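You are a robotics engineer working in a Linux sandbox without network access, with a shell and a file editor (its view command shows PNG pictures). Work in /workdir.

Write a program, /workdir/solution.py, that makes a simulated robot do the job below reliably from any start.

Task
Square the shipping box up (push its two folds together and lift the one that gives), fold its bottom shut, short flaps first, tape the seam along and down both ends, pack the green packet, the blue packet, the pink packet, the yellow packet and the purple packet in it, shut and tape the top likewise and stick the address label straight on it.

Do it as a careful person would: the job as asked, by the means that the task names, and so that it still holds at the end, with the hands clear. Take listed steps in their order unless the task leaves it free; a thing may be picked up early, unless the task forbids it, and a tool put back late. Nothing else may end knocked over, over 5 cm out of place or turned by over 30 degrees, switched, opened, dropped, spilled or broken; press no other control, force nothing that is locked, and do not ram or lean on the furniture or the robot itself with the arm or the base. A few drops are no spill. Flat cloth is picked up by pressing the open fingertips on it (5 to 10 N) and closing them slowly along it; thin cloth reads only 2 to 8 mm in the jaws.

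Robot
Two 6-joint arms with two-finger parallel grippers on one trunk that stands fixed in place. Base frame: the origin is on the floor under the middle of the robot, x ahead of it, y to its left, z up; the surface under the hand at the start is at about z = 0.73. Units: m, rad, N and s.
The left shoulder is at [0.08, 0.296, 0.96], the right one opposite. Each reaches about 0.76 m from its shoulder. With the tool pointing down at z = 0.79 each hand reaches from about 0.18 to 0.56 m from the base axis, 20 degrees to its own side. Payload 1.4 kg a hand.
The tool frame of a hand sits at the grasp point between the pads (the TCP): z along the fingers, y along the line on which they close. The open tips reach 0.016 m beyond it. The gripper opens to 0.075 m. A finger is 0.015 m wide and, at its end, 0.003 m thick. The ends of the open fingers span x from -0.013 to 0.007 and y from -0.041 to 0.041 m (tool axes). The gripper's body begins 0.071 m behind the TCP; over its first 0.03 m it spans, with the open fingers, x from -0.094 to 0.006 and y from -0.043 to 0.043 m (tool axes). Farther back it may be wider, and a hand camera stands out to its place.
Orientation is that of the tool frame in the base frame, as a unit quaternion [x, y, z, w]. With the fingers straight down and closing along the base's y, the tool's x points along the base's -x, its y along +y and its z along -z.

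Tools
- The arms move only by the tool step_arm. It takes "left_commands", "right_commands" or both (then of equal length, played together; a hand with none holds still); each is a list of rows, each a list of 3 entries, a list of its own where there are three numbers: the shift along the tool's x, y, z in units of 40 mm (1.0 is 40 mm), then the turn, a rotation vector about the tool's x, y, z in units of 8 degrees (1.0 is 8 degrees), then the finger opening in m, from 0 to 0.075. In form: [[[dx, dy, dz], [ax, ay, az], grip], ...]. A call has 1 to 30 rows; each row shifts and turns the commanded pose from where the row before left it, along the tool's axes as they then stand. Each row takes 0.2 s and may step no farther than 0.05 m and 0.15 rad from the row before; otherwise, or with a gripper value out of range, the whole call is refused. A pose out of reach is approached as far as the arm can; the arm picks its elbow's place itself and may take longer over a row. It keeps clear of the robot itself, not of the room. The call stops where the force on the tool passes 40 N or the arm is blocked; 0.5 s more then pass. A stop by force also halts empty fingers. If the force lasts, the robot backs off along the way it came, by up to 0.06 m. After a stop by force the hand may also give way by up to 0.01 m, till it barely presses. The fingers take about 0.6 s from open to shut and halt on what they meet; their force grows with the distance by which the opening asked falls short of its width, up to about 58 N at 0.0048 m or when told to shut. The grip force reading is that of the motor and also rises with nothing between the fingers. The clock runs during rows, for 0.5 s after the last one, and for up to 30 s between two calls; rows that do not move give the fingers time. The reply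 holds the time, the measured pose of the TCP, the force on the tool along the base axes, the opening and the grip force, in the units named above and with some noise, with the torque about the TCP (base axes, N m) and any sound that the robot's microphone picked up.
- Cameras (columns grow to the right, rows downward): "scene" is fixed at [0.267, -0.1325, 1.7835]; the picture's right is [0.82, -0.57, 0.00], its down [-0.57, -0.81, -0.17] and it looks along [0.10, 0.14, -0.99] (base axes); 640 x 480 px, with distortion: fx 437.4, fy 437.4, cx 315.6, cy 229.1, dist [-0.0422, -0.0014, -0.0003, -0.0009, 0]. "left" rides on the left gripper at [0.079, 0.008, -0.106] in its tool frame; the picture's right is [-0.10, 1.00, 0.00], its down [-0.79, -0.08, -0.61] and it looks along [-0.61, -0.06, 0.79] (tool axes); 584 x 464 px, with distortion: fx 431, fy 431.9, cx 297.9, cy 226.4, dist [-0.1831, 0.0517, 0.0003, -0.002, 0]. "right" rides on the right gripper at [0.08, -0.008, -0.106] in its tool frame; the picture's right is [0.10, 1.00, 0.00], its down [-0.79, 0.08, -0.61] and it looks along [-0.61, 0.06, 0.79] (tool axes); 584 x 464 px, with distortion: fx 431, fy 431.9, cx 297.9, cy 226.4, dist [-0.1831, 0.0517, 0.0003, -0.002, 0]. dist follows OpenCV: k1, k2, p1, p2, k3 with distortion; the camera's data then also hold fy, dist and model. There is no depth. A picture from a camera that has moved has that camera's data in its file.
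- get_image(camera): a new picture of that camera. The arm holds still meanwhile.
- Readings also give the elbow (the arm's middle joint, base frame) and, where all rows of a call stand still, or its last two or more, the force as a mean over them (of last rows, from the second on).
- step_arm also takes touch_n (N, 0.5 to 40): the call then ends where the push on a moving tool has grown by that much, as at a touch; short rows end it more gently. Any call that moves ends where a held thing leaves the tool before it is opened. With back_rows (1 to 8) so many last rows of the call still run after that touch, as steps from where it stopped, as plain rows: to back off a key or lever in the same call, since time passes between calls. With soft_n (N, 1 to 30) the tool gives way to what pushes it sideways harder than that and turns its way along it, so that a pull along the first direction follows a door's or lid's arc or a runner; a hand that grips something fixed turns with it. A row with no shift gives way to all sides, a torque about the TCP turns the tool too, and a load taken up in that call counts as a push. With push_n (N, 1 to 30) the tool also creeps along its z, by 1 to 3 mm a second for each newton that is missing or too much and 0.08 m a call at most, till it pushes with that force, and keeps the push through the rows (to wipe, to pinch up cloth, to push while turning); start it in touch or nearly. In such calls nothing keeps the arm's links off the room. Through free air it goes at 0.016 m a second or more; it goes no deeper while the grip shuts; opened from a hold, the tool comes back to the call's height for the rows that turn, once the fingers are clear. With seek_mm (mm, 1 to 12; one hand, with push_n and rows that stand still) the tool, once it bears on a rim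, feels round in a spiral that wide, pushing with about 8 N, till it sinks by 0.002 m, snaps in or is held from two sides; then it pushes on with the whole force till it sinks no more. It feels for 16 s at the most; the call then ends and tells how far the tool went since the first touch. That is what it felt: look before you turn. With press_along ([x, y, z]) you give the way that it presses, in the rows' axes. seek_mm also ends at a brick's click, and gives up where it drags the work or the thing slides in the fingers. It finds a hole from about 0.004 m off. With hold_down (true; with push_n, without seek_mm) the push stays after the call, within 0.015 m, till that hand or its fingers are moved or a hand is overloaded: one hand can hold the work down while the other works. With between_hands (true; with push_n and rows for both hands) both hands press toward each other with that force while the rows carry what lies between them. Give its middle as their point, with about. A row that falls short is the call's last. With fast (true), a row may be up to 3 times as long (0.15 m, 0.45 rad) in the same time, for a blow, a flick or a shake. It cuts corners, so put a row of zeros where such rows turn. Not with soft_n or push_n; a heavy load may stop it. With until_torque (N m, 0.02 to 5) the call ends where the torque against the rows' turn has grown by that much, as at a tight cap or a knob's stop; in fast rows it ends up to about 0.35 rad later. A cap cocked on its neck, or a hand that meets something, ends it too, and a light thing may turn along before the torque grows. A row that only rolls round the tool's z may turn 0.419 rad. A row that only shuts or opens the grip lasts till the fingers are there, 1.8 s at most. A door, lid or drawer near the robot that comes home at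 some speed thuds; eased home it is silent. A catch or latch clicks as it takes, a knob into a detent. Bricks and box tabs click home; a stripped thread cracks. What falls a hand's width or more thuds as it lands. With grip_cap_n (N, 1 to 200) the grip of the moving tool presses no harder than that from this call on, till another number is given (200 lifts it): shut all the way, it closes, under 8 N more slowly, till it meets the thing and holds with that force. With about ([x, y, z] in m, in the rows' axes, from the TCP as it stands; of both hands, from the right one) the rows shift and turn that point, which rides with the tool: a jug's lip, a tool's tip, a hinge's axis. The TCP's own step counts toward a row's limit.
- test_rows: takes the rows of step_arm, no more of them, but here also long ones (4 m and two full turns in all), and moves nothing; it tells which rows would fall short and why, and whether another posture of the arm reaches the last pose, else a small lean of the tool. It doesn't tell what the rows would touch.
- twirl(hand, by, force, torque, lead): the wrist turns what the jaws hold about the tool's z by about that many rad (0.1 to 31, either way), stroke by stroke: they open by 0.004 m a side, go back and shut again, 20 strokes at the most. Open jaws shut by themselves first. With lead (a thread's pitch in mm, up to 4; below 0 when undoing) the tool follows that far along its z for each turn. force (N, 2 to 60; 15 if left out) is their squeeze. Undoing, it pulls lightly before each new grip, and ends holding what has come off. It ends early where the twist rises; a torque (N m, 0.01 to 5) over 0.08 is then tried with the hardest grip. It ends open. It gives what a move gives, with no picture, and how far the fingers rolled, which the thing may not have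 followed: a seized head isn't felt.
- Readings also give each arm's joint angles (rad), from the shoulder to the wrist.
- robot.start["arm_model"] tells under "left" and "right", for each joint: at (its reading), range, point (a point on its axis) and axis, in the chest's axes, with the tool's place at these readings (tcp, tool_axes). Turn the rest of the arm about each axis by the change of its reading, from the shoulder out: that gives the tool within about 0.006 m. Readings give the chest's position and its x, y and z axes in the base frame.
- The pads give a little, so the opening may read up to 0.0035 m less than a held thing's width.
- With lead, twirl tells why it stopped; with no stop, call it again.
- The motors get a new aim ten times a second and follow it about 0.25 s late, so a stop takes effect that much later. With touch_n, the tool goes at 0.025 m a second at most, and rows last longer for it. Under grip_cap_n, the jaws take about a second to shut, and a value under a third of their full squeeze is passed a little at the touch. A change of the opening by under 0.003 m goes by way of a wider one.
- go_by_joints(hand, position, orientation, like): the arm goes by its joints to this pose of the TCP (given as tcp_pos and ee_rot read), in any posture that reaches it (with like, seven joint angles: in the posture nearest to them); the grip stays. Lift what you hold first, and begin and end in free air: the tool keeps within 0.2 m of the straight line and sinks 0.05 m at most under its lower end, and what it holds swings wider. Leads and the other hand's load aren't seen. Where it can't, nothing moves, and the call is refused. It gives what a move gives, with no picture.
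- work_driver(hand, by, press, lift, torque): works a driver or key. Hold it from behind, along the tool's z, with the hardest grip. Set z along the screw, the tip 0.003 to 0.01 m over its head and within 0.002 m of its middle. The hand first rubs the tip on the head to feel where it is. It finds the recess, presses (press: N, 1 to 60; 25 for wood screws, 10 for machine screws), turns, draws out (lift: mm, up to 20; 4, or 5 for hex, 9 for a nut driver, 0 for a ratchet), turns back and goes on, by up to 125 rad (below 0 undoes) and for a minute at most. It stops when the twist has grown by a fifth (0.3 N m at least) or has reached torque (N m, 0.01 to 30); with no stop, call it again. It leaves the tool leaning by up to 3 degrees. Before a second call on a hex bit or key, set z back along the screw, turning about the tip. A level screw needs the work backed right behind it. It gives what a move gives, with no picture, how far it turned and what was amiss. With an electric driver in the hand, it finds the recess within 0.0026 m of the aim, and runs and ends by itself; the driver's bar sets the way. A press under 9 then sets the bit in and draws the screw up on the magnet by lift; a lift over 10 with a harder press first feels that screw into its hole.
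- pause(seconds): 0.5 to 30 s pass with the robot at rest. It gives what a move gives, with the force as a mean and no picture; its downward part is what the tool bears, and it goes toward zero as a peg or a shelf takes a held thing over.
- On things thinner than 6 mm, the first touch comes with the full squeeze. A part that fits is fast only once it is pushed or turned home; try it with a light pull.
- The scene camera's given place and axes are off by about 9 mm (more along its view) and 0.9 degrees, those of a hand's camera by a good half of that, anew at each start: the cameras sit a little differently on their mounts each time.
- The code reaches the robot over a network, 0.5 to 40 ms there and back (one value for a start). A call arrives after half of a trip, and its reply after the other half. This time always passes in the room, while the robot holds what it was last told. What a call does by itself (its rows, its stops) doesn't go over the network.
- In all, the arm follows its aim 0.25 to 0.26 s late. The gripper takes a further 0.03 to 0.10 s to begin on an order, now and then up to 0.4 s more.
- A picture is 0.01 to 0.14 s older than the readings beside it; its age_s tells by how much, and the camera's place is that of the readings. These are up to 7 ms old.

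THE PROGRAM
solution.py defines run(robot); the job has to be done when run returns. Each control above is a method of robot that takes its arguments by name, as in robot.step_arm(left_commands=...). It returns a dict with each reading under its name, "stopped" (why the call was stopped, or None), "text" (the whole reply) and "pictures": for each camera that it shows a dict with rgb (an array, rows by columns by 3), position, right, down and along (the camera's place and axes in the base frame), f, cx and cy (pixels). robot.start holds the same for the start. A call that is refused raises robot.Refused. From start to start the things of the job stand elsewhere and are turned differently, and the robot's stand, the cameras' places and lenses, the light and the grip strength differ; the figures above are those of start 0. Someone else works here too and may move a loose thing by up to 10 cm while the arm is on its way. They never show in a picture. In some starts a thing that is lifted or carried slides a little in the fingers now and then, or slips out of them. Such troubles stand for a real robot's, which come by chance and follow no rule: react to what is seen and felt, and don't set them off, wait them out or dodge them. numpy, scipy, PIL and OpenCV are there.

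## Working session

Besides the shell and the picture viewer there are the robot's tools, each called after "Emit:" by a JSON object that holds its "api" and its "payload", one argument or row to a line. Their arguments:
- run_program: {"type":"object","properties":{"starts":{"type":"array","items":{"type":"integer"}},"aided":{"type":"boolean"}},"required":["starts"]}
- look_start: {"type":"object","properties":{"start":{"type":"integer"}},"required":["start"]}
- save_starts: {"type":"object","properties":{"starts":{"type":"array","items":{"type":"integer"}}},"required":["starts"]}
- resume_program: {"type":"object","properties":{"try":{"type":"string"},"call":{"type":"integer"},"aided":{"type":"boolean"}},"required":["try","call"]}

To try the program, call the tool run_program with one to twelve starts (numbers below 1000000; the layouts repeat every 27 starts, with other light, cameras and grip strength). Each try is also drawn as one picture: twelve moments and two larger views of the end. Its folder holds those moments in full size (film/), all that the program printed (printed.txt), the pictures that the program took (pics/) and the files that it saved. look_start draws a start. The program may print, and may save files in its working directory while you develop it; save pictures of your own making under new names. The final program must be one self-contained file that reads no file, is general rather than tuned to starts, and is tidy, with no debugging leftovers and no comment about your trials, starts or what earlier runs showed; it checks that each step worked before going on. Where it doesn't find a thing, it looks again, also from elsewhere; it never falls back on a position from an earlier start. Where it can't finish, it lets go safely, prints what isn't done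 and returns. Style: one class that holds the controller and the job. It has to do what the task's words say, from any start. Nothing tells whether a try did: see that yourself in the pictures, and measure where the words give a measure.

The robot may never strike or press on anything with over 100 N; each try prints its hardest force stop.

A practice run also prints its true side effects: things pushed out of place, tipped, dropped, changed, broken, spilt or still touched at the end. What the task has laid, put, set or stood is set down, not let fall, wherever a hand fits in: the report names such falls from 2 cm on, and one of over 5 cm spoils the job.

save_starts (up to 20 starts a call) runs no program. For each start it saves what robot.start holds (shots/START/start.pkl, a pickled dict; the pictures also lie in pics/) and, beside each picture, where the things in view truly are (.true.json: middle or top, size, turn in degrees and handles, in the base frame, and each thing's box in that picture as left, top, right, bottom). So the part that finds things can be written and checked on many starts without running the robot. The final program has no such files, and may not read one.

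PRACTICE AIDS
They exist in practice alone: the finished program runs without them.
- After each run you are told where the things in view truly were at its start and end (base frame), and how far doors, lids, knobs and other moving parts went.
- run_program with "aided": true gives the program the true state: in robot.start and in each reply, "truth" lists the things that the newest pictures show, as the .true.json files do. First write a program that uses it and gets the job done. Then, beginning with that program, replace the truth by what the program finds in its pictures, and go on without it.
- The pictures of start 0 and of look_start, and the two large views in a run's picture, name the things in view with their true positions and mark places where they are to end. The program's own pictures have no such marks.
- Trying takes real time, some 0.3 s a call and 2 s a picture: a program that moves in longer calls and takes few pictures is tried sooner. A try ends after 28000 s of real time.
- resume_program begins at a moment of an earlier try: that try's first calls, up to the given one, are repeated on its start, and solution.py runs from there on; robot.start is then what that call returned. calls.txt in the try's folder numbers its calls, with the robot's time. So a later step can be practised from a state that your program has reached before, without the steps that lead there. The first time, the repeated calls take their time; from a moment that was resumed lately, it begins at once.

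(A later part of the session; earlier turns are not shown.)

```bash
cd /workdir && wc -l src/* && cat src/00_head* src/10_arm* src/20_move*
```

```text
   181 src/00_head.py
   112 src/10_arm.py
   129 src/20_move.py
   229 src/25_room.py
   190 src/30_calib.py
   144 src/35_see.py
    61 src/40_box.py
   143 src/42_find.py
   127 src/45_square.py
   129 src/50_turn.py
   112 src/55_flaps.py
   117 src/60_gun.py
    90 src/65_tape.py
   141 src/70_pack.py
    71 src/75_label.py
    59 src/80_job.py
  2035 total
"""Square up, tape, pack, close and label a shipping box with two soft six-joint arms."""
from collections import namedtuple
from contextlib import contextmanager, suppress
from functools import lru_cache, partial

import cv2
import numpy as np
from scipy.spatial.distance import cdist
from scipy.spatial.transform import Rotation

HANDS = ("left", "right")
SIDE = {"left": 1.0, "right": -1.0}
OTHER = {"left": "right", "right": "left"}
JOINTS = [0, 1, 3, 4, 5, 6]
X, Y, Z = np.eye(3)
CORNERS = np.array([(u, v, w) for u in (-1, 1) for v in (-1, 1) for w in (-1, 1)], float)
OPEN = 0.075
TABLE = 0.73
ARM_ROOT, SHOULDER = np.array([0.06, 0.3, 0.0]), 0.02  # the left arm's upright axis from the chest; the shoulder from it
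LINKS = np.array([[0.0, 0.0, 0.264], [-0.06, 0.0, 0.245], [0.0, 0.0, 0.074]])  # of an arm that points straight up
WRIST_TO_TCP = np.array([0.044, 0.0, 0.1662])
FINGER = np.array([(0.012, -0.0045, 0.02), (0.012, 0.0105, 0.02), (-0.02, -0.0045, 0.02), (0.012, 0.0245, -0.06),
                   (-0.07, -0.0045, -0.07), (0.012, -0.0045, -0.07), (-0.07, 0.0525, -0.07)])  # a hull round a shut finger
STIFFNESS = np.array([80.0, 80.0, 80.0, 10.0, 10.0, 10.0])  # N m per rad
MOST_STRAIN = 0.465  # rad by which the aim may be turned beyond the hand
MOST_LAG = 0.08  # how far the aim may stay beyond the hand before the arm counts as blocked
FRICTION = np.array([0.005, 0.012, 0.0125, 0.009, 0.008, 0.007])  # rad by which a joint trails its aim

# Postures (joint readings, the same for both arms): out of the way, and a tour that shows every joint's offset.
PARK = np.array([-0.45, -0.5, 1.9, 1.1, 1.57, 0.0])
TOUR = np.array([[0.0, -0.5, 1.9, 1.2, 1.5, -1.7], [0.7, -0.1, 2.4, 0.1, 2.2, -1.7], [0.9, 0.7, 1.2, 1.1, 2.3, -1.8],
                 [0.7, 0.7, 1.1, 0.9, 1.4, -1.3], [-0.1, 0.7, 1.4, 1.2, 0.8, -0.1], [0.4, 0.0, 2.3, 0.0, 0.8, 1.8],
                 [-0.1, 0.5, 1.4, 1.4, 0.8, 1.8], [0.9, 0.5, 1.1, 1.3, 1.8, 1.6], [0.3, 0.0, 1.7, 1.3, 1.5, 0.3]])

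# A waypoint: the TCP, the tool's axes, the opening (None keeps it) and the force (and torque) to push with.
Way = namedtuple("Way", "place rot opening push", defaults=(None, (0.0, 0.0, 0.0)))

# The outcome of a search: how roomy the best route is, the route, its joint readings and its parameters.
Choice = namedtuple("Choice", "score route path values")

# The outcome of a look: whether the thing was recognised, how well, what share of it is in sight, and its pose.
Sighting = namedtuple("Sighting", "sure merit seen pose")

# The box. Its axes run along the seam, from the front wall to the back wall, and from the bottom to the top.
# Walls are in the order left, right, front, back; flaps[0] are the bottom's angles (0 open, 90 shut), flaps[1] the top's.
Box = namedtuple("Box", "centre rot skew flaps")
LENGTH, WIDTH, CARD, FLAP = 0.24, 0.17, 0.0035, 0.086
END = LENGTH / 2 + CARD
SHORT, LONG = (0, 1), (2, 3)
HALF_HEIGHT = np.array([0.047, 0.047, 0.0505, 0.0505])
REACH = (0.066, 0.066, 0.071, 0.071)  # how far from its crease a flap is pushed
OVERFOLD = 144  # the angle at which the short flaps are held, so that they spring back to shut
SPREAD = 0.055  # the opening with which one hand holds both long flaps
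CREASE = ([0, 16, 60, 100, 150], [0, 1.9, 2.1, 1.7, 1.1])  # a flap's angle, and its moment in N m per m of crease
SQUEEZE = 7.0  # with which both hands hold the box to roll it
ROLLING, LIFTS = np.r_[0, 0, np.linspace(0, 1, 7), 1, 1], np.r_[0, 0, [0.03] * 7, 0, 0]  # the stages of a roll
FLOOR = TABLE + 2 * CARD

PACKETS = {"green": (0.08, 0.05, 0.032), "blue": (0.082, 0.052, 0.03), "pink": (0.068, 0.044, 0.024),
           "yellow": (0.075, 0.046, 0.028), "purple": (0.074, 0.05, 0.024)}
# The short flaps stay shut only if they are bent far down inside, so the packets lie in two layers across the box's middle.
# A slot is a place along the seam, across it and above the floor, and a turn from the seam.
SLOTS = {"green": (0.0, 0.008, 0.0, 0), "blue": (0.0, -0.055, 0.0, 0), "pink": (0.0, 0.002, 0.0, 0),
         "yellow": (0.0, 0.041, 0.032, 90), "purple": (0.0, -0.041, 0.03, 90)}
NAMES = {name: name + " packet" for name in PACKETS} | {"box": "box", "gun": "tape gun", "label": "label"}
BITE = 0.014  # how far below a packet's top the fingertips go

LABEL = np.array([0.114, 0.076])
PINCH = 0.015  # how much of the label's end the fingers take

# The tape gun lying on its side: x to its nose, z up, from the middle of its outline.
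ROLLER, ROLLER_RADIUS = np.array([0.139, -0.051, 0.0]), 0.012
ROLL, ROLL_RADIUS = np.array([0.035, 0.008, 0.0]), 0.054
HANDLE = np.array([-0.055, -0.0175, -0.019])  # where the fingertips go
LEANS = {False: (15, 45), True: (-15, 30)}  # with which the hand clears the roll, in a forward grasp and a backward one
BACKWARD_LEAN = 8.0
TAILS = (0.055, 0.047)  # how far the bottom's tape and the top's go down the end walls
WALL_PRESS, TOP_PRESS = 4.7, 6.0  # enough to stick the tape, too little to twist the gun in the jaws
LAST_TILT, CUT_TILT = -52.0, -28.0  # on the far wall the blade stands clear at the first and bites at the second
GUN_MASS, GUN_BALANCE, GUN_HEIGHT = 0.47, np.array([-0.01, -0.005, 0.0]), 0.029

# The palest colours that count fully, as the logarithms of red and of blue over green, against the table's grey.
HUES = {"green": (-0.24, -0.19), "blue": (-0.15, 0.13), "pink": (0.16, 0.057), "yellow": (0.05, -0.36), "purple": (0.06, 0.11),
        "box": (0.11, -0.19), "gun": (0.5, -0.075)}
CELL = 0.003  # of a plan: a picture as it falls on a level plane, rows along x and columns along y
PLAN_X, PLAN_Y = np.arange(0.05, 0.95, CELL), np.arange(-0.45, 0.85, CELL)

# Solid things are blocks: a centre, axes and half sizes. A loose thing has them in its own frame, whose origin
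# is so high, and is known by the outline of its coloured parts.
UPRIGHT = np.eye(3)
FIXED = [(np.array([0.5, 0.0, TABLE - 0.5]), UPRIGHT, np.array([2.0, 2.0, 0.5])),
         (np.array([0.055, 0.0, 0.85]), UPRIGHT, np.array([0.115, 0.41, 0.04]))]
HEIGHTS = {name: TABLE + size[2] / 2 for name, size in PACKETS.items()} | {"gun": TABLE + GUN_HEIGHT, "label": TABLE + 0.075}
SOLIDS = {name: [(np.zeros(3), UPRIGHT, np.array(size) / 2)] for name, size in PACKETS.items()} | {
    "label": [((0.026, 0.0, -0.0375), UPRIGHT, (0.059, 0.06, 0.0375)), ((-0.028, 0.0, 0.0), UPRIGHT, (0.029, 0.038, 0.001))],
    "gun": [((-0.093, -0.017, 0.0), UPRIGHT, (0.062, 0.012, 0.016)), (ROLL, UPRIGHT, (ROLL_RADIUS, ROLL_RADIUS, GUN_HEIGHT)),
            ((0.115, -0.03, 0.0), UPRIGHT, (0.038, 0.033, GUN_HEIGHT))]}
OUTLINES = SOLIDS | {
    "label": [(np.zeros(3), UPRIGHT, (*LABEL / 2, 0.0003))],
    "gun": [((-0.09, -0.0175, 0.0), UPRIGHT, (0.063, 0.009, 0.015))] + [
        (ROLL + Z * (GUN_HEIGHT - 0.002), Rotation.from_euler("z", yaw, degrees=True).as_matrix(), (0.0365, 0.0065, 0.001))
        for yaw in range(0, 180, 20)]}
BERTH = 0.016  # the room that moving parts want around them
TRIES = 6  # of each step of the job


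class Setback(Exception):
    """A step can't be done as things stand."""


class OutOfReach(Setback):
    """The robot has ended a move short of its goal without touching anything."""


def unit(v):
    v = np.asarray(v, float)
    return v / np.sqrt(v @ v)


def turn(vector):
    """Rotation matrix of a rotation vector."""
    return cv2.Rodrigues(np.asarray(vector, float))[0]


def spun(axis, angles):
    """Rotation matrices about the x, y or z axis (0, 1, 2)."""
    out, i, k = np.zeros(np.shape(angles) + (3, 3)), (axis + 1) % 3, (axis + 2) % 3
    cos, sin = np.cos(angles), np.sin(angles)
    out[..., axis, axis], out[..., i, i], out[..., k, k], out[..., k, i], out[..., i, k] = 1, cos, cos, sin, -sin
    return out


def about(axis, degrees):
    return turn(unit(axis) * np.radians(degrees))


def turn_of(matrix):
    """Rotation vector of a rotation matrix."""
    return Rotation.from_matrix(matrix).as_rotvec()


def axes(z, y):
    """Tool axes with the fingers along z, closing as nearly as possible along y."""
    z = unit(z)
    y = unit(y - z * np.dot(y, z))
    return np.array([cross(y, z), y, z]).T


def leaning(forward, leftward, spin=0.0):
    """Tool axes with the fingers down, leaning toward +x and +y and spun about the vertical by so many degrees."""
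    return axes([np.tan(np.radians(forward)), np.tan(np.radians(leftward)), -1], about(Z, spin) @ Y)


def heading(v):
    return np.degrees(np.arctan2(v[1], v[0]))


def touch(point, rot, opening=None, push=(0.0, 0.0, 0.0)):
    """The waypoint that brings the fingertips to a point."""
    return Way(point - rot[:, 2] * 0.015, rot, opening, np.array(push, float))


def skew(v):
    out = np.zeros(v.shape[:-1] + (3, 3))
    out[..., 2, 1], out[..., 0, 2], out[..., 1, 0] = v[..., 0], v[..., 1], v[..., 2]
    return out - np.swapaxes(out, -1, -2)


def cross(a, b):
    return a[..., [1, 2, 0]] * b[..., [2, 0, 1]] - a[..., [2, 0, 1]] * b[..., [1, 2, 0]]


def stack(blocks):
    return tuple(np.array(part) for part in zip(*blocks))


def placed(blocks, centre, rot):
    """Blocks that are given in a thing's own frame, in the base frame."""
    return [(centre + rot @ middle, rot @ own, np.array(half)) for middle, own, half in blocks]


class BoxPacker:
    """Controller and job. Poses are true poses in a frame level with the table; joints are as the motors read them."""

    def __init__(self, robot):
        self.robot = robot
        self.state = robot.start
        self.base = (np.array(self.state["chest axes"]).T, np.array(self.state["chest position"]))
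        self.low, self.high = np.array(self.state["arm_model"]["left"]["range"])[JOINTS].T
        self.low[2] = 0.4  # short of the straight elbow
        self.offset = {hand: np.zeros(6) for hand in HANDS}
        self.aim = {hand: self.joints(hand) for hand in HANDS}
        self.goal = dict(self.aim)
        self.lead = {hand: np.zeros(6) for hand in HANDS}
        self.push = {hand: np.zeros(6) for hand in HANDS}
        self.grip = dict.fromkeys(HANDS, OPEN)
        self.adrift = set()  # arms whose aim is known only roughly
        self.sounds = []
        self.holding = dict.fromkeys(HANDS)  # the name of what a hand carries, its mass and centre, and balls on it
        self.load = dict.fromkeys(HANDS)
        self.cargo = {hand: np.zeros((0, 5)) for hand in HANDS}
        self.way_back = self.gun_hold = self.gun_home = None
        self.fixed, self.edge = list(FIXED), None
        self.box, self.maybe = None, []  # the state in which the box is expected, and others in which it may be
        self.springy = False  # whether only a hand keeps the long flaps shut
        self.things, self.packed, self.lost = {}, {}, set()  # poses on the table and in the box, and names without one
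        self.random = np.random.default_rng(0)
        self.roominess = np.zeros(20)  # at the waypoints of the routes last rated; the tightest is looked at first
        self.mount, self.lens, self.grey = {}, {}, {}
        for name, picture in self.state["pictures"].items():
            place = np.array(picture["position"])
            rot = Rotation.from_matrix(np.column_stack([picture[k] for k in ("right", "down", "along")])).as_matrix()
            if name in HANDS:
                tcp, tool = self.forward(name, self.joints(name))[:2]
                place, rot = tool.T @ (place - tcp), tool.T @ rot
            self.mount[name] = (place, rot)
            self.lens[name] = (np.array([[picture["f"], 0, picture["cx"]], [0, picture["fy"], picture["cy"]], [0, 0, 1]]),
                               np.array(picture["dist"], float))

    # ---------------------------------------------------------------- kinematics (for one posture or a stack)

    def forward(self, hand, q):
        """TCP, tool axes, and a point and the direction of each joint's axis."""
        side, (chest, origin) = SIDE[hand], self.base
        plane = chest @ spun(2, -side * q[..., 0])
        links = plane[..., None, :, :] @ spun(1, np.cumsum(q[..., 1:4], -1))
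        tool = links[..., 2, :, :] @ spun(0, side * (np.pi / 2 - q[..., 4])) @ spun(2, -side * q[..., 5])
        points, spins = np.zeros(q.shape + (3,)), np.empty(q.shape + (3,))
        points[..., 0, :] = origin + chest @ (ARM_ROOT * [1, side, 1])
        points[..., 1, :] = plane[..., 0] * SHOULDER
        points[..., 2:5, :] = (links @ LINKS[:, :, None])[..., 0]
        points = np.cumsum(points, -2)
        spins[..., 0, :], spins[..., 1:4, :] = -side * chest[:, 2], plane[..., None, :, 1]
        spins[..., 4, :], spins[..., 5, :] = -side * links[..., 2, :, 0], -side * tool[..., 2]
        return points[..., 5, :] + tool @ WRIST_TO_TCP, tool, points, spins

    def sag(self, hand, q):
        """How far the links lie from the motors' readings under their own weight and the load."""
        tcp, rot, points, spins = self.forward(hand, q)
        mass, centre = self.load[hand] or (0.0, np.zeros(3))
        masses = np.array([0.0, 1.3, 0.9, 0.45, 0.35, 0.75 + mass])
        last = tcp + rot @ (0.75 * np.array([-0.035, 0, -0.095]) + mass * centre) / masses[5]
        centres = np.concatenate([(points[..., :5, :] + points[..., 1:, :]) / 2, last[..., None, :]], -2)
        beyond = np.triu(np.ones((6, 6))) * masses
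        lever = beyond @ centres - beyond.sum(1)[:, None] * points
        torque = 9.81 * (spins[..., 1] * lever[..., 0] - spins[..., 0] * lever[..., 1]) * [0, 1, 1, 1, 1, 1]
        return np.radians(torque * [0, 0.04, 0.04, 0.25, 0.25, 0.25] + 0.15 * np.tanh(torque / 0.05))

    def true_joints(self, hand, q):
        return q + self.offset[hand] + self.sag(hand, q)

    def pose_at(self, hand, q):
        return self.forward(hand, self.true_joints(hand, q))[:2]

    def joints(self, hand):
        return np.array(self.state[hand + "_joint angles"])[JOINTS]

    def pose(self, hand):
        """Where the hand truly is."""
        return self.pose_at(hand, self.joints(hand))

    def target(self, hand):
        """Where the hand was last sent."""
        return self.pose_at(hand, self.goal[hand])

    def inverse(self, hand, place, rot):
        """Elbow-up joint readings for a pose; they leave their range the more, the farther it is out of reach."""
        side, (chest, origin) = SIDE[hand], self.base
        wrist = (place - rot @ WRIST_TO_TCP - origin) @ chest - ARM_ROOT * [1, side, 1]
        yaw = np.arctan2(wrist[..., 1], wrist[..., 0])
        tool = spun(2, -yaw) @ chest.T @ rot
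        pitch = np.arctan2(-tool[..., 2, 2], tool[..., 0, 2]) + np.pi / 2
        out = np.hypot(wrist[..., 0], wrist[..., 1]) - SHOULDER - LINKS[2, 2] * np.sin(pitch)
        up = wrist[..., 2] - LINKS[2, 2] * np.cos(pitch)
        upper, fore = np.linalg.norm(LINKS[:2], axis=1)
        stretch = (out ** 2 + up ** 2 - upper ** 2 - fore ** 2) / (2 * upper * fore)
        bend = np.arccos(np.clip(stretch, -1, 1)) - np.maximum(stretch - 1, 0)
        shoulder = np.arctan2(out, up) - np.arctan2(fore * np.sin(bend), upper + fore * np.cos(bend))
        elbow = bend - np.arctan2(LINKS[1, 0], LINKS[1, 2])
        q = np.stack([-side * yaw, shoulder, elbow, pitch - shoulder - elbow, np.arccos(np.clip(-side * tool[..., 1, 2], -1, 1)),
                      -side * np.arctan2(tool[..., 1, 0], tool[..., 1, 1])], -1)
        return q - self.offset[hand] - self.sag(hand, q)

    def slack(self, q):
        """How far the joints are from the nearest end of their range."""
        return np.minimum(q - self.low, self.high - q).min()

    def posture(self, hand, place, rot):
        q = self.inverse(hand, place, rot)
        if self.slack(q) < 0.03:
            raise Setback("a pose is out of the %s arm's reach" % hand)
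        return q

    # ---------------------------------------------------------------- motion

    def wrench_map(self, hand, q):
        """Joint torques per force and torque at the TCP, and the wrench that bears the hand's load."""
        tcp, rot, points, spins = self.forward(hand, q + self.offset[hand])
        mass, centre = self.load[hand] or (0.0, np.zeros(3))
        weight = 9.81 * mass * Z
        return np.hstack([cross(spins, tcp - points), spins]), np.r_[weight, cross(rot @ centre, weight)]

    def effort(self, hand, arm=np.zeros(3)):
        """The force with which the hand pushes, so far from the TCP, from how far its joints trail their aim."""
        q = self.joints(hand)
        jac, load = self.wrench_map(hand, q)
        torque = STIFFNESS * (self.aim[hand] - q - 0.7 * self.lead[hand]) - jac @ load
        trust = 1 / (STIFFNESS * FRICTION)
        return np.linalg.lstsq((jac[:, :3] + jac[:, 3:] @ skew(arm)) * trust[:, None], torque * trust, rcond=None)[0]

    def bear_down(self, hand, way, force):
        """The waypoint with the fingertips pressing down with a force, or with as much of it as the arm can keep up."""
        jac = self.wrench_map(hand, self.inverse(hand, *way[:2]))[0][:, :3]
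        push = -Z * min(force, MOST_LAG / np.linalg.norm(jac.T @ (jac[:, 2] / STIFFNESS)))
        return way._replace(push=np.r_[push, cross(way.rot[:, 2] * 0.015, push)])

    def send(self, tracks, **options):
        """Play tracks (hand -> a row each of joints, opening and push)."""
        count = max(len(track) for track in tracks.values())
        for first in range(0, count, 30):
            commands = {}
            for hand, track in tracks.items():
                place, rot = self.forward(hand, self.aim[hand])[:2]
                rows = []
                for i in range(first, min(count, first + 30)):
                    q, self.grip[hand], self.push[hand] = track[min(i, len(track) - 1)]
                    self.lead[hand] = np.clip(self.lead[hand] + 4 * (q - self.goal[hand]), -FRICTION, FRICTION)
                    jac, load = self.wrench_map(hand, q)
                    strain = self.lead[hand] + jac @ (self.push[hand] + load) / STIFFNESS
                    strain *= min(1.0, MOST_STRAIN / (np.linalg.norm(jac[:, 3:].T @ strain) + 1e-9))
                    aim = np.clip(q + strain, self.low + 0.02, self.high - 0.02)
                    while True:
                        new_place, new_rot = self.forward(hand, aim)[:2]
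                        shift, twist = rot.T @ (new_place - place), turn_of(rot.T @ new_rot)
                        if np.linalg.norm(shift) < 0.049 and np.linalg.norm(twist) < 0.148:
                            break
                        aim = aim + 0.15 * (self.aim[hand] - aim)
                    self.goal[hand], self.aim[hand] = q, aim
                    rows.append([(shift / 0.04).tolist(), (np.degrees(twist) / 8).tolist(), float(self.grip[hand])])
                    place, rot = new_place, new_rot
                commands[hand + "_commands"] = rows
            self.state = self.robot.step_arm(**commands, **options)
            self.sounds += (self.state.get("heard") or "").replace(",", " ").split()
            if self.state["stopped"] or "out of reach" in self.state["text"]:
                for hand in tracks:
                    self.goal[hand], self.aim[hand] = self.joints(hand), self.joints(hand)
                    self.lead[hand], self.push[hand] = np.zeros(6), np.zeros(6)
                self.adrift |= set(tracks)
                raise Setback(self.state["stopped"]) if self.state["stopped"] else OutOfReach("a pose is out of reach")

    def resync(self):
        """After a stop the robot's aim is known only roughly. In free air, set it anew."""
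        for hand in sorted(self.adrift):
            place, rot = self.forward(hand, self.aim[hand])[:2]
            back = np.array(self.state["chest axes"]).T @ self.base[0].T
            place = self.state["chest position"] + back @ (place - self.base[1])
            try:
                self.state = self.robot.go_by_joints(hand=hand, position=place.tolist(),
                                                     orientation=Rotation.from_matrix(back @ rot).as_quat().tolist(),
                                                     like=self.state[hand + "_joint angles"])
                self.adrift.discard(hand)
            except self.robot.Refused:
                pass

    @staticmethod
    def rows_between(a, b, speed):
        """How many rows it takes from one pose to another."""
        return max(np.linalg.norm(b[0] - a[0]) / min(0.042, speed * 0.2),
                   np.linalg.norm(turn_of(a[1].T @ b[1])) / min(0.13, speed * 0.8 + 0.03))

    def swing(self, speed=0.2, **paths):
        """Go through joint readings, or lists of them, on straight lines in joint space."""
        self.resync()
        tracks = {}
        for hand, path in paths.items():
            here, rows = self.goal[hand], []
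            for there in np.reshape(path, (-1, 6)):
                shares = np.linspace(0, 1, 13)
                poses = [self.forward(hand, here + (there - here) * share) for share in shares]
                clock = np.cumsum([0] + [self.rows_between(a, b, speed) + 1e-6 for a, b in zip(poses, poses[1:])])
                rows += [here + (there - here) * np.interp(t, clock, shares) for t in np.linspace(0, clock[-1], int(clock[-1]) + 2)[1:]]
                rows.append(there)
                here = there
            tracks[hand] = [(q, self.grip[hand], np.zeros(6)) for q in rows[:-1]]
        self.send(tracks)

    def move(self, speed=0.1, wait=0, options=None, **routes):
        """Move one hand or both on straight lines through a waypoint or a list of them."""
        routes = {hand: route if isinstance(route, list) else [route] for hand, route in routes.items()}
        here = {hand: Way(*self.target(hand), self.grip[hand], self.push[hand]) for hand in routes}
        tracks = {hand: [] for hand in routes}
        for k in range(max(len(route) for route in routes.values())):
            there, count = {}, 1
            for hand, route in routes.items():
                way = Way(*route[min(k, len(route) - 1)])
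                there[hand] = way._replace(opening=here[hand].opening if way.opening is None else way.opening,
                                           push=np.r_[way.push, np.zeros(3)][:6])
                count = max(count, self.rows_between(here[hand], way, speed),
                            np.linalg.norm((there[hand].push - here[hand].push)[:3]) / (1 + 10 * speed))
            for hand in routes:
                a, b = here[hand], there[hand]
                twist = turn_of(a.rot.T @ b.rot)
                tracks[hand] += [(self.posture(hand, a.place + (b.place - a.place) * share, a.rot @ turn(twist * share)),
                                  b.opening, a.push + (b.push - a.push) * share)
                                 for share in np.linspace(0, 1, int(np.ceil(count)) + 1)[1:]]
            here = there
        self.send({hand: track + track[-1:] * wait for hand, track in tracks.items()}, **(options or {}))

    def fingers(self, wait=3, options=None, **openings):
        self.send({hand: [(self.goal[hand], opening, self.push[hand])] * wait for hand, opening in openings.items()},
                  **(options or {}))

    def move_both(self, speed, steps):
        self.move(speed, **{hand: [step[hand] for step in steps] for hand in HANDS})

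    def tips(self, hand):
        place, rot = self.pose(hand)
        return place + rot[:, 2] * 0.015

    def let_go(self, hand):
        """Note that a hand carries nothing any more."""
        self.holding[hand], self.load[hand], self.cargo[hand] = None, None, np.zeros((0, 5))
```

```bash
cd /workdir && cat src/25_room*
```

```text
    # ---------------------------------------------------------------- clearance

    @staticmethod
    @lru_cache(maxsize=None)
    def hand_shape(opening):
        """Balls on a gripper and its camera, in the tool frame: x, y, z, radius and the room that each wants at work."""
        points = []
        for z in (0.015, 0.005, -0.005, -0.02, -0.04, -0.055):
            back = np.interp(-z, [-0.015, 0, 0.02, 0.04, 0.055], [0.006, 0.019, 0.038, 0.06, 0.092])
            thick = np.interp(-z, [-0.015, 0, 0.02, 0.04, 0.055], [0.002, 0.005, 0.012, 0.022, 0.028])
            points += [(x, s * (opening / 2 + y), z) for x in np.linspace(0.005, -back, 2 + int(back / 0.025))
                       for s in (1, -1) for y in (0, thick)]
        wide = max(0.047, opening / 2 + 0.028)
        points += [(x, y, z) for x in np.linspace(0.006, -0.094, 5) for y in np.linspace(-wide, wide, 5) for z in (-0.064, -0.09)]
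        points += [(x, y, z) for x in (0.06, 0.08, 0.1) for y in (-0.025, 0, 0.025) for z in (-0.1, -0.122, -0.145)]
        balls = [(*point, 0.0) for point in points] + [(x, 0, -0.125, 0.01) for x in (0.0, 0.02, 0.04)]
        balls = np.array(balls + [(-0.045, 0, z, 0.032) for z in (-0.11, -0.13, -0.15, -0.17, -0.2)])
        return np.c_[balls, np.minimum(BERTH, 0.17 * (0.008 - balls[:, 2]))]

    def body(self, hand, q, opening=None):
        """The balls of an arm, its gripper and its cargo in the base frame."""
        tcp, rot, points, spins = self.forward(hand, q + self.offset[hand])
        balls = np.vstack([self.hand_shape(round(self.grip[hand] if opening is None else opening, 3)), self.cargo[hand]])
        balls[:, :3] = tcp + balls[:, :3] @ rot.T
        shares, fore = np.linspace(0, 1, 7)[:, None], points[3] - points[2]
        knee = points[2] + 0.057 * fore - 0.231 * cross(spins[2], fore)
        links = np.vstack([points[1] + (points[2] - points[1]) * shares[3:], knee + (points[3] - knee) * shares, points[4],
                           (points[2] + knee) / 2 + spins[2] * [[0.025], [-0.025]]])
        motor = points[[4, 4, 3]] + SIDE[hand] * spins[4] * [[0.035], [0.07], [0.045]]
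        return np.vstack([balls, np.c_[links, np.full((len(links), 2), [0.04, BERTH])], np.c_[motor, np.full((3, 2), [0.033, BERTH])]])

    def solids(self, box=None, but=()):
        """Everything solid; the box may be given in another state."""
        box, but = box or self.box, [*but, *self.holding.values()]
        found = self.fixed + [block for name, pose in self.things.items() if name not in but for block in placed(SOLIDS[name], *pose)]
        if "box" not in but and box:
            found += self.panels(box) + [block for name, (centre, rot) in self.packed.items() if name not in but
                                         for block in placed(SOLIDS[name], box.centre + box.rot @ centre, box.rot @ rot)]
        return found

    def blocks(self, box=None, but=()):
        return stack(self.solids(box, but))

    @staticmethod
    def gaps(points, blocks):
        """Signed distance of each point from the nearest block."""
        centres, rots, halves = blocks
        normals = rots.transpose(2, 0, 1)
        beyond = np.abs(normals @ points.T - (normals * centres).sum(2, keepdims=True)) - halves.T[..., None]
        return (np.sqrt((np.maximum(beyond, 0) ** 2).sum(0)) + np.minimum(beyond.max(0), 0)).min(0)

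    def room(self, balls, blocks, other=None, at_work=True):
        """The least share of its wanted room that any ball has from blocks, and from the other arm's balls."""
        want = balls[:, 4] if at_work else np.full(len(balls), BERTH)
        share = ((self.gaps(balls[:, :3], blocks) - balls[:, 3])[want > 0] / want[want > 0]).min()
        apart = np.inf if other is None else ((cdist(balls[:, :3], other[:, :3]) - other[:, 3]).min(1) - balls[:, 3]).min()
        return np.array([share, apart / (2 * BERTH)])

    def rate(self, hand, route, scenes, others=None, floor=-np.inf):
        """How much room a route leaves, to things and to the joints' ends; the route and its joint readings."""
        path = self.inverse(hand, np.array([way.place for way in route]), np.array([way.rot for way in route]))
        score = min(1.5, self.slack(path) / 0.12)
        for k in np.argsort(self.roominess[:len(route)]):
            if score <= floor:
                break
            self.roominess[k] = self.room(self.body(hand, path[k], route[k].opening), scenes[k], others and others[k]).min()
            score = min(score, self.roominess[k])
        return score, route, path

    def clearance(self, blocks, but):
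        """The share of their wanted room that blocks on the table have from the things around them."""
        return self.gaps(self.edge_points(blocks, 0.025)[0], stack(self.solids(but=but)[1:])).min() / BERTH

    def box_room(self, states, but=()):
        """The share of its wanted room that the box has in the last of some states; on the way it may keep the room it has."""
        shares = [min(self.clearance(self.panels(box), ["box", *but]), (box.centre[0] - self.edge - 0.05) / BERTH) for box in states]
        return min(shares[-1], min(shares) + max(0.5, 1.1 - shares[0]))

    def best_of(self, judge, low, high, first=None, tries=300, enough=1.0, cost=0.0):
        """Search between low and high for the values that a judge rates highest. It may give up on values below a floor.

        Each value may have a cost per unit by which it differs from the first guess.
        """
        low, high = np.array(low, float), np.array(high, float)
        first = (low + high) / 2 if first is None else np.clip(first, low, high)
        best = []
        for i in range(tries):
            if i == 0:
                guess = first
            elif i < tries / 4:
                guess = self.random.uniform(low, high)
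            else:
                parent = best[self.random.integers(len(best) if i < 0.75 * tries else 1)].values
                guess = np.clip(parent + (high - low) * self.random.normal(0, 0.15 - 0.13 * i / tries, len(low)), low, high)
            price = np.sum(cost * np.abs(guess - first))
            floor = best[4].score + price if i > 4 else -np.inf
            if floor < enough:
                score, route, path = judge(floor, *guess)
                best = sorted(best + [Choice(min(score, enough) - price, route, path, guess)], key=lambda choice: -choice.score)[:5]
            if best[0].score >= enough:
                break
        return best[0]

    def choose(self, hand, make, low, high, scenes=None, others=None, **search):
        """The roomiest route that make() builds from values between low and high."""
        scenes = scenes or [self.blocks()] * 20
        return self.best_of(lambda floor, *values: self.rate(hand, make(*values), scenes, others, floor), low, high, **search)

    def find_spot(self, room, plan, low, high, first):
        """Values for a place of the box that has room and suits the arms: the score, the values and the routes that plan() finds."""
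        best, cost = (-np.inf, None, None), 0.5 / np.subtract(high, low)
        for count in range(10):
            wish = first + (self.random.uniform(low, high) - first) * min(1.0, count / 4)
            values = self.best_of(lambda floor, *values: (room(*values), None, None), low, high, wish, 80, cost=cost).values
            if room(*values) > best[0]:
                choices = plan(*values)
                score = min(room(*values), *(choice.score for choice in choices.values()))
                best = max(best, (score, values, choices), key=lambda found: found[0])
            if best[0] > 0.85 - 0.03 * count:
                break
        return best

    @contextmanager
    def supposing(self, box, with_gun=False):
        """For planning: take the box to be in some state, and the gun to be in the left hand."""
        kept = self.box, self.gun_hold, dict(self.holding), dict(self.load), dict(self.cargo)
        self.box = box
        if with_gun:
            self.hold_gun(*self.gun_grasp(BACKWARD_LEAN, True))
        try:
            yield
        finally:
            self.box, self.gun_hold, self.holding, self.load, self.cargo = kept

    def find_way(self, hand, goal, openings, apart):
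        """Joint readings that lead to a goal round whatever is in the way, keeping so much room from the other arm."""
        scene, other = self.blocks(), self.body(OTHER[hand], self.goal[OTHER[hand]])
        reach = np.array([1.0, 1.0, 0.9, 0.6, 0.5, 0.3])

        def room(q):
            return np.min([self.room(self.body(hand, q, gap), scene, other, False) for gap in openings], 0) / [1.5, apart]

        def nearby(q, spread):
            return np.clip(q + self.random.normal(0, spread, 6) / reach, self.low + 0.1, self.high - 0.1)

        def back_out(q):
            branch = [q]
            while room(branch[-1]).min() < 1 and len(branch) < 12:
                branch.append(max([branch[-1]] + [nearby(branch[-1], 0.012) for _ in range(25)], key=lambda q: np.minimum(room(q), 1.1).sum()))
            return branch

        trees = [[back_out(q)] for q in (self.goal[hand], goal)]
        marks = np.array(trees[0][0] + trees[1][0])
        tight = np.array([room(q) for q in marks]) - 0.1

        def free(a, b):
            count = int(np.linalg.norm((b - a) * reach) / 0.03) + 1
            for share in self.random.permutation(count) + 1:
                q = a + (b - a) * share / count
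                if (room(q) < np.minimum(1, (tight + 3.3 * np.linalg.norm((marks - q) * reach, axis=1)[:, None]).min(0))).any():
                    return False
            return True

        def length(path):
            return np.linalg.norm(np.diff(path, axis=0) * reach, axis=1).sum()

        path = trees[0][0] + trees[1][0][::-1] if free(trees[0][0][-1], trees[1][0][-1]) else None
        for i in range(3000):
            if path:
                break
            grown, far = trees[i % 2], trees[1 - i % 2]
            centre = grown[self.random.integers(len(grown))][-1] if i % 3 else (grown[0][-1] + far[0][-1]) / 2
            q = nearby(centre, self.random.uniform(0.03, 0.4))
            branch = min(grown, key=lambda branch: length([branch[-1], q]))
            if free(branch[-1], q):
                grown.append(branch + [q])
                meet = min(far, key=lambda branch: length([branch[-1], q]))
                if free(q, meet[-1]):
                    path = (grown[-1] + meet[::-1])[::1 if i % 2 == 0 else -1]
        if not path:
            raise Setback("no free way for the %s arm" % hand)
        for i in range(30 + 5 * len(path)):
            if len(path) == 2:
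                break
            k = self.random.integers(1, len(path) - 1)
            between = path[k - 1] + (path[k + 1] - path[k - 1]) * self.random.uniform()
            moved = path[k] + (between - path[k]) * self.random.uniform(0.1, 0.7) * (self.random.uniform(size=6) < 0.6)
            if free(path[k - 1], path[k + 1]):
                del path[k]
            elif length([path[k - 1], moved, path[k + 1]]) < length(path[k - 1:k + 2]) and free(path[k - 1], moved) \
                    and free(moved, path[k + 1]):
                path[k] = moved
        return path[1:]

    def travel(self, hand, goal, opening=None, speed=0.2):
        """Go to joint readings through free air. If the robot finds the way too near its other arm, take a wider one."""
        opening = self.grip[hand] if opening is None else opening
        if np.abs(goal - self.goal[hand]).max() < 1e-3 and opening == self.grip[hand]:
            return
        for apart in (1.8, 2.6, 3.4):
            path = self.find_way(hand, goal, {self.grip[hand], opening}, apart)
            self.grip[hand] = opening
            try:
                return self.swing(speed, **{hand: path})
            except OutOfReach:
                continue
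        raise Setback("the %s arm can't get there" % hand)

    def approach(self, name, **choices):
        """Bring one hand or both to the starts of their routes, see that the thing they go for is still there, and aim anew."""
        self.check(min(choice.score for choice in choices.values()) > 0, "there is no room to get at the " + NAMES[name])
        hand, choice = next(iter(choices.items()))
        other, path = self.body(OTHER[hand], self.goal[OTHER[hand]]), choice.path[:1 if len(choices) > 1 else None]
        if not self.push[OTHER[hand]].any() and min(self.room(self.body(hand, q), stack(FIXED), other)[1] for q in path) < 2.5:
            self.travel(OTHER[hand], PARK)
        for hand, choice in choices.items():
            self.travel(hand, choice.path[0], choice.route[0].opening)
        before = self.things.get(name)
        self.confirm(name, hand)
        if before:
            centre, change = self.things[name][0], self.things[name][1] @ before[1].T
            choice.route[:] = [way._replace(place=centre + change @ (way.place - before[0]), rot=change @ way.rot) for way in choice.route]

    @staticmethod
    def check(condition, trouble):
        if not condition:
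            raise Setback(trouble)
```

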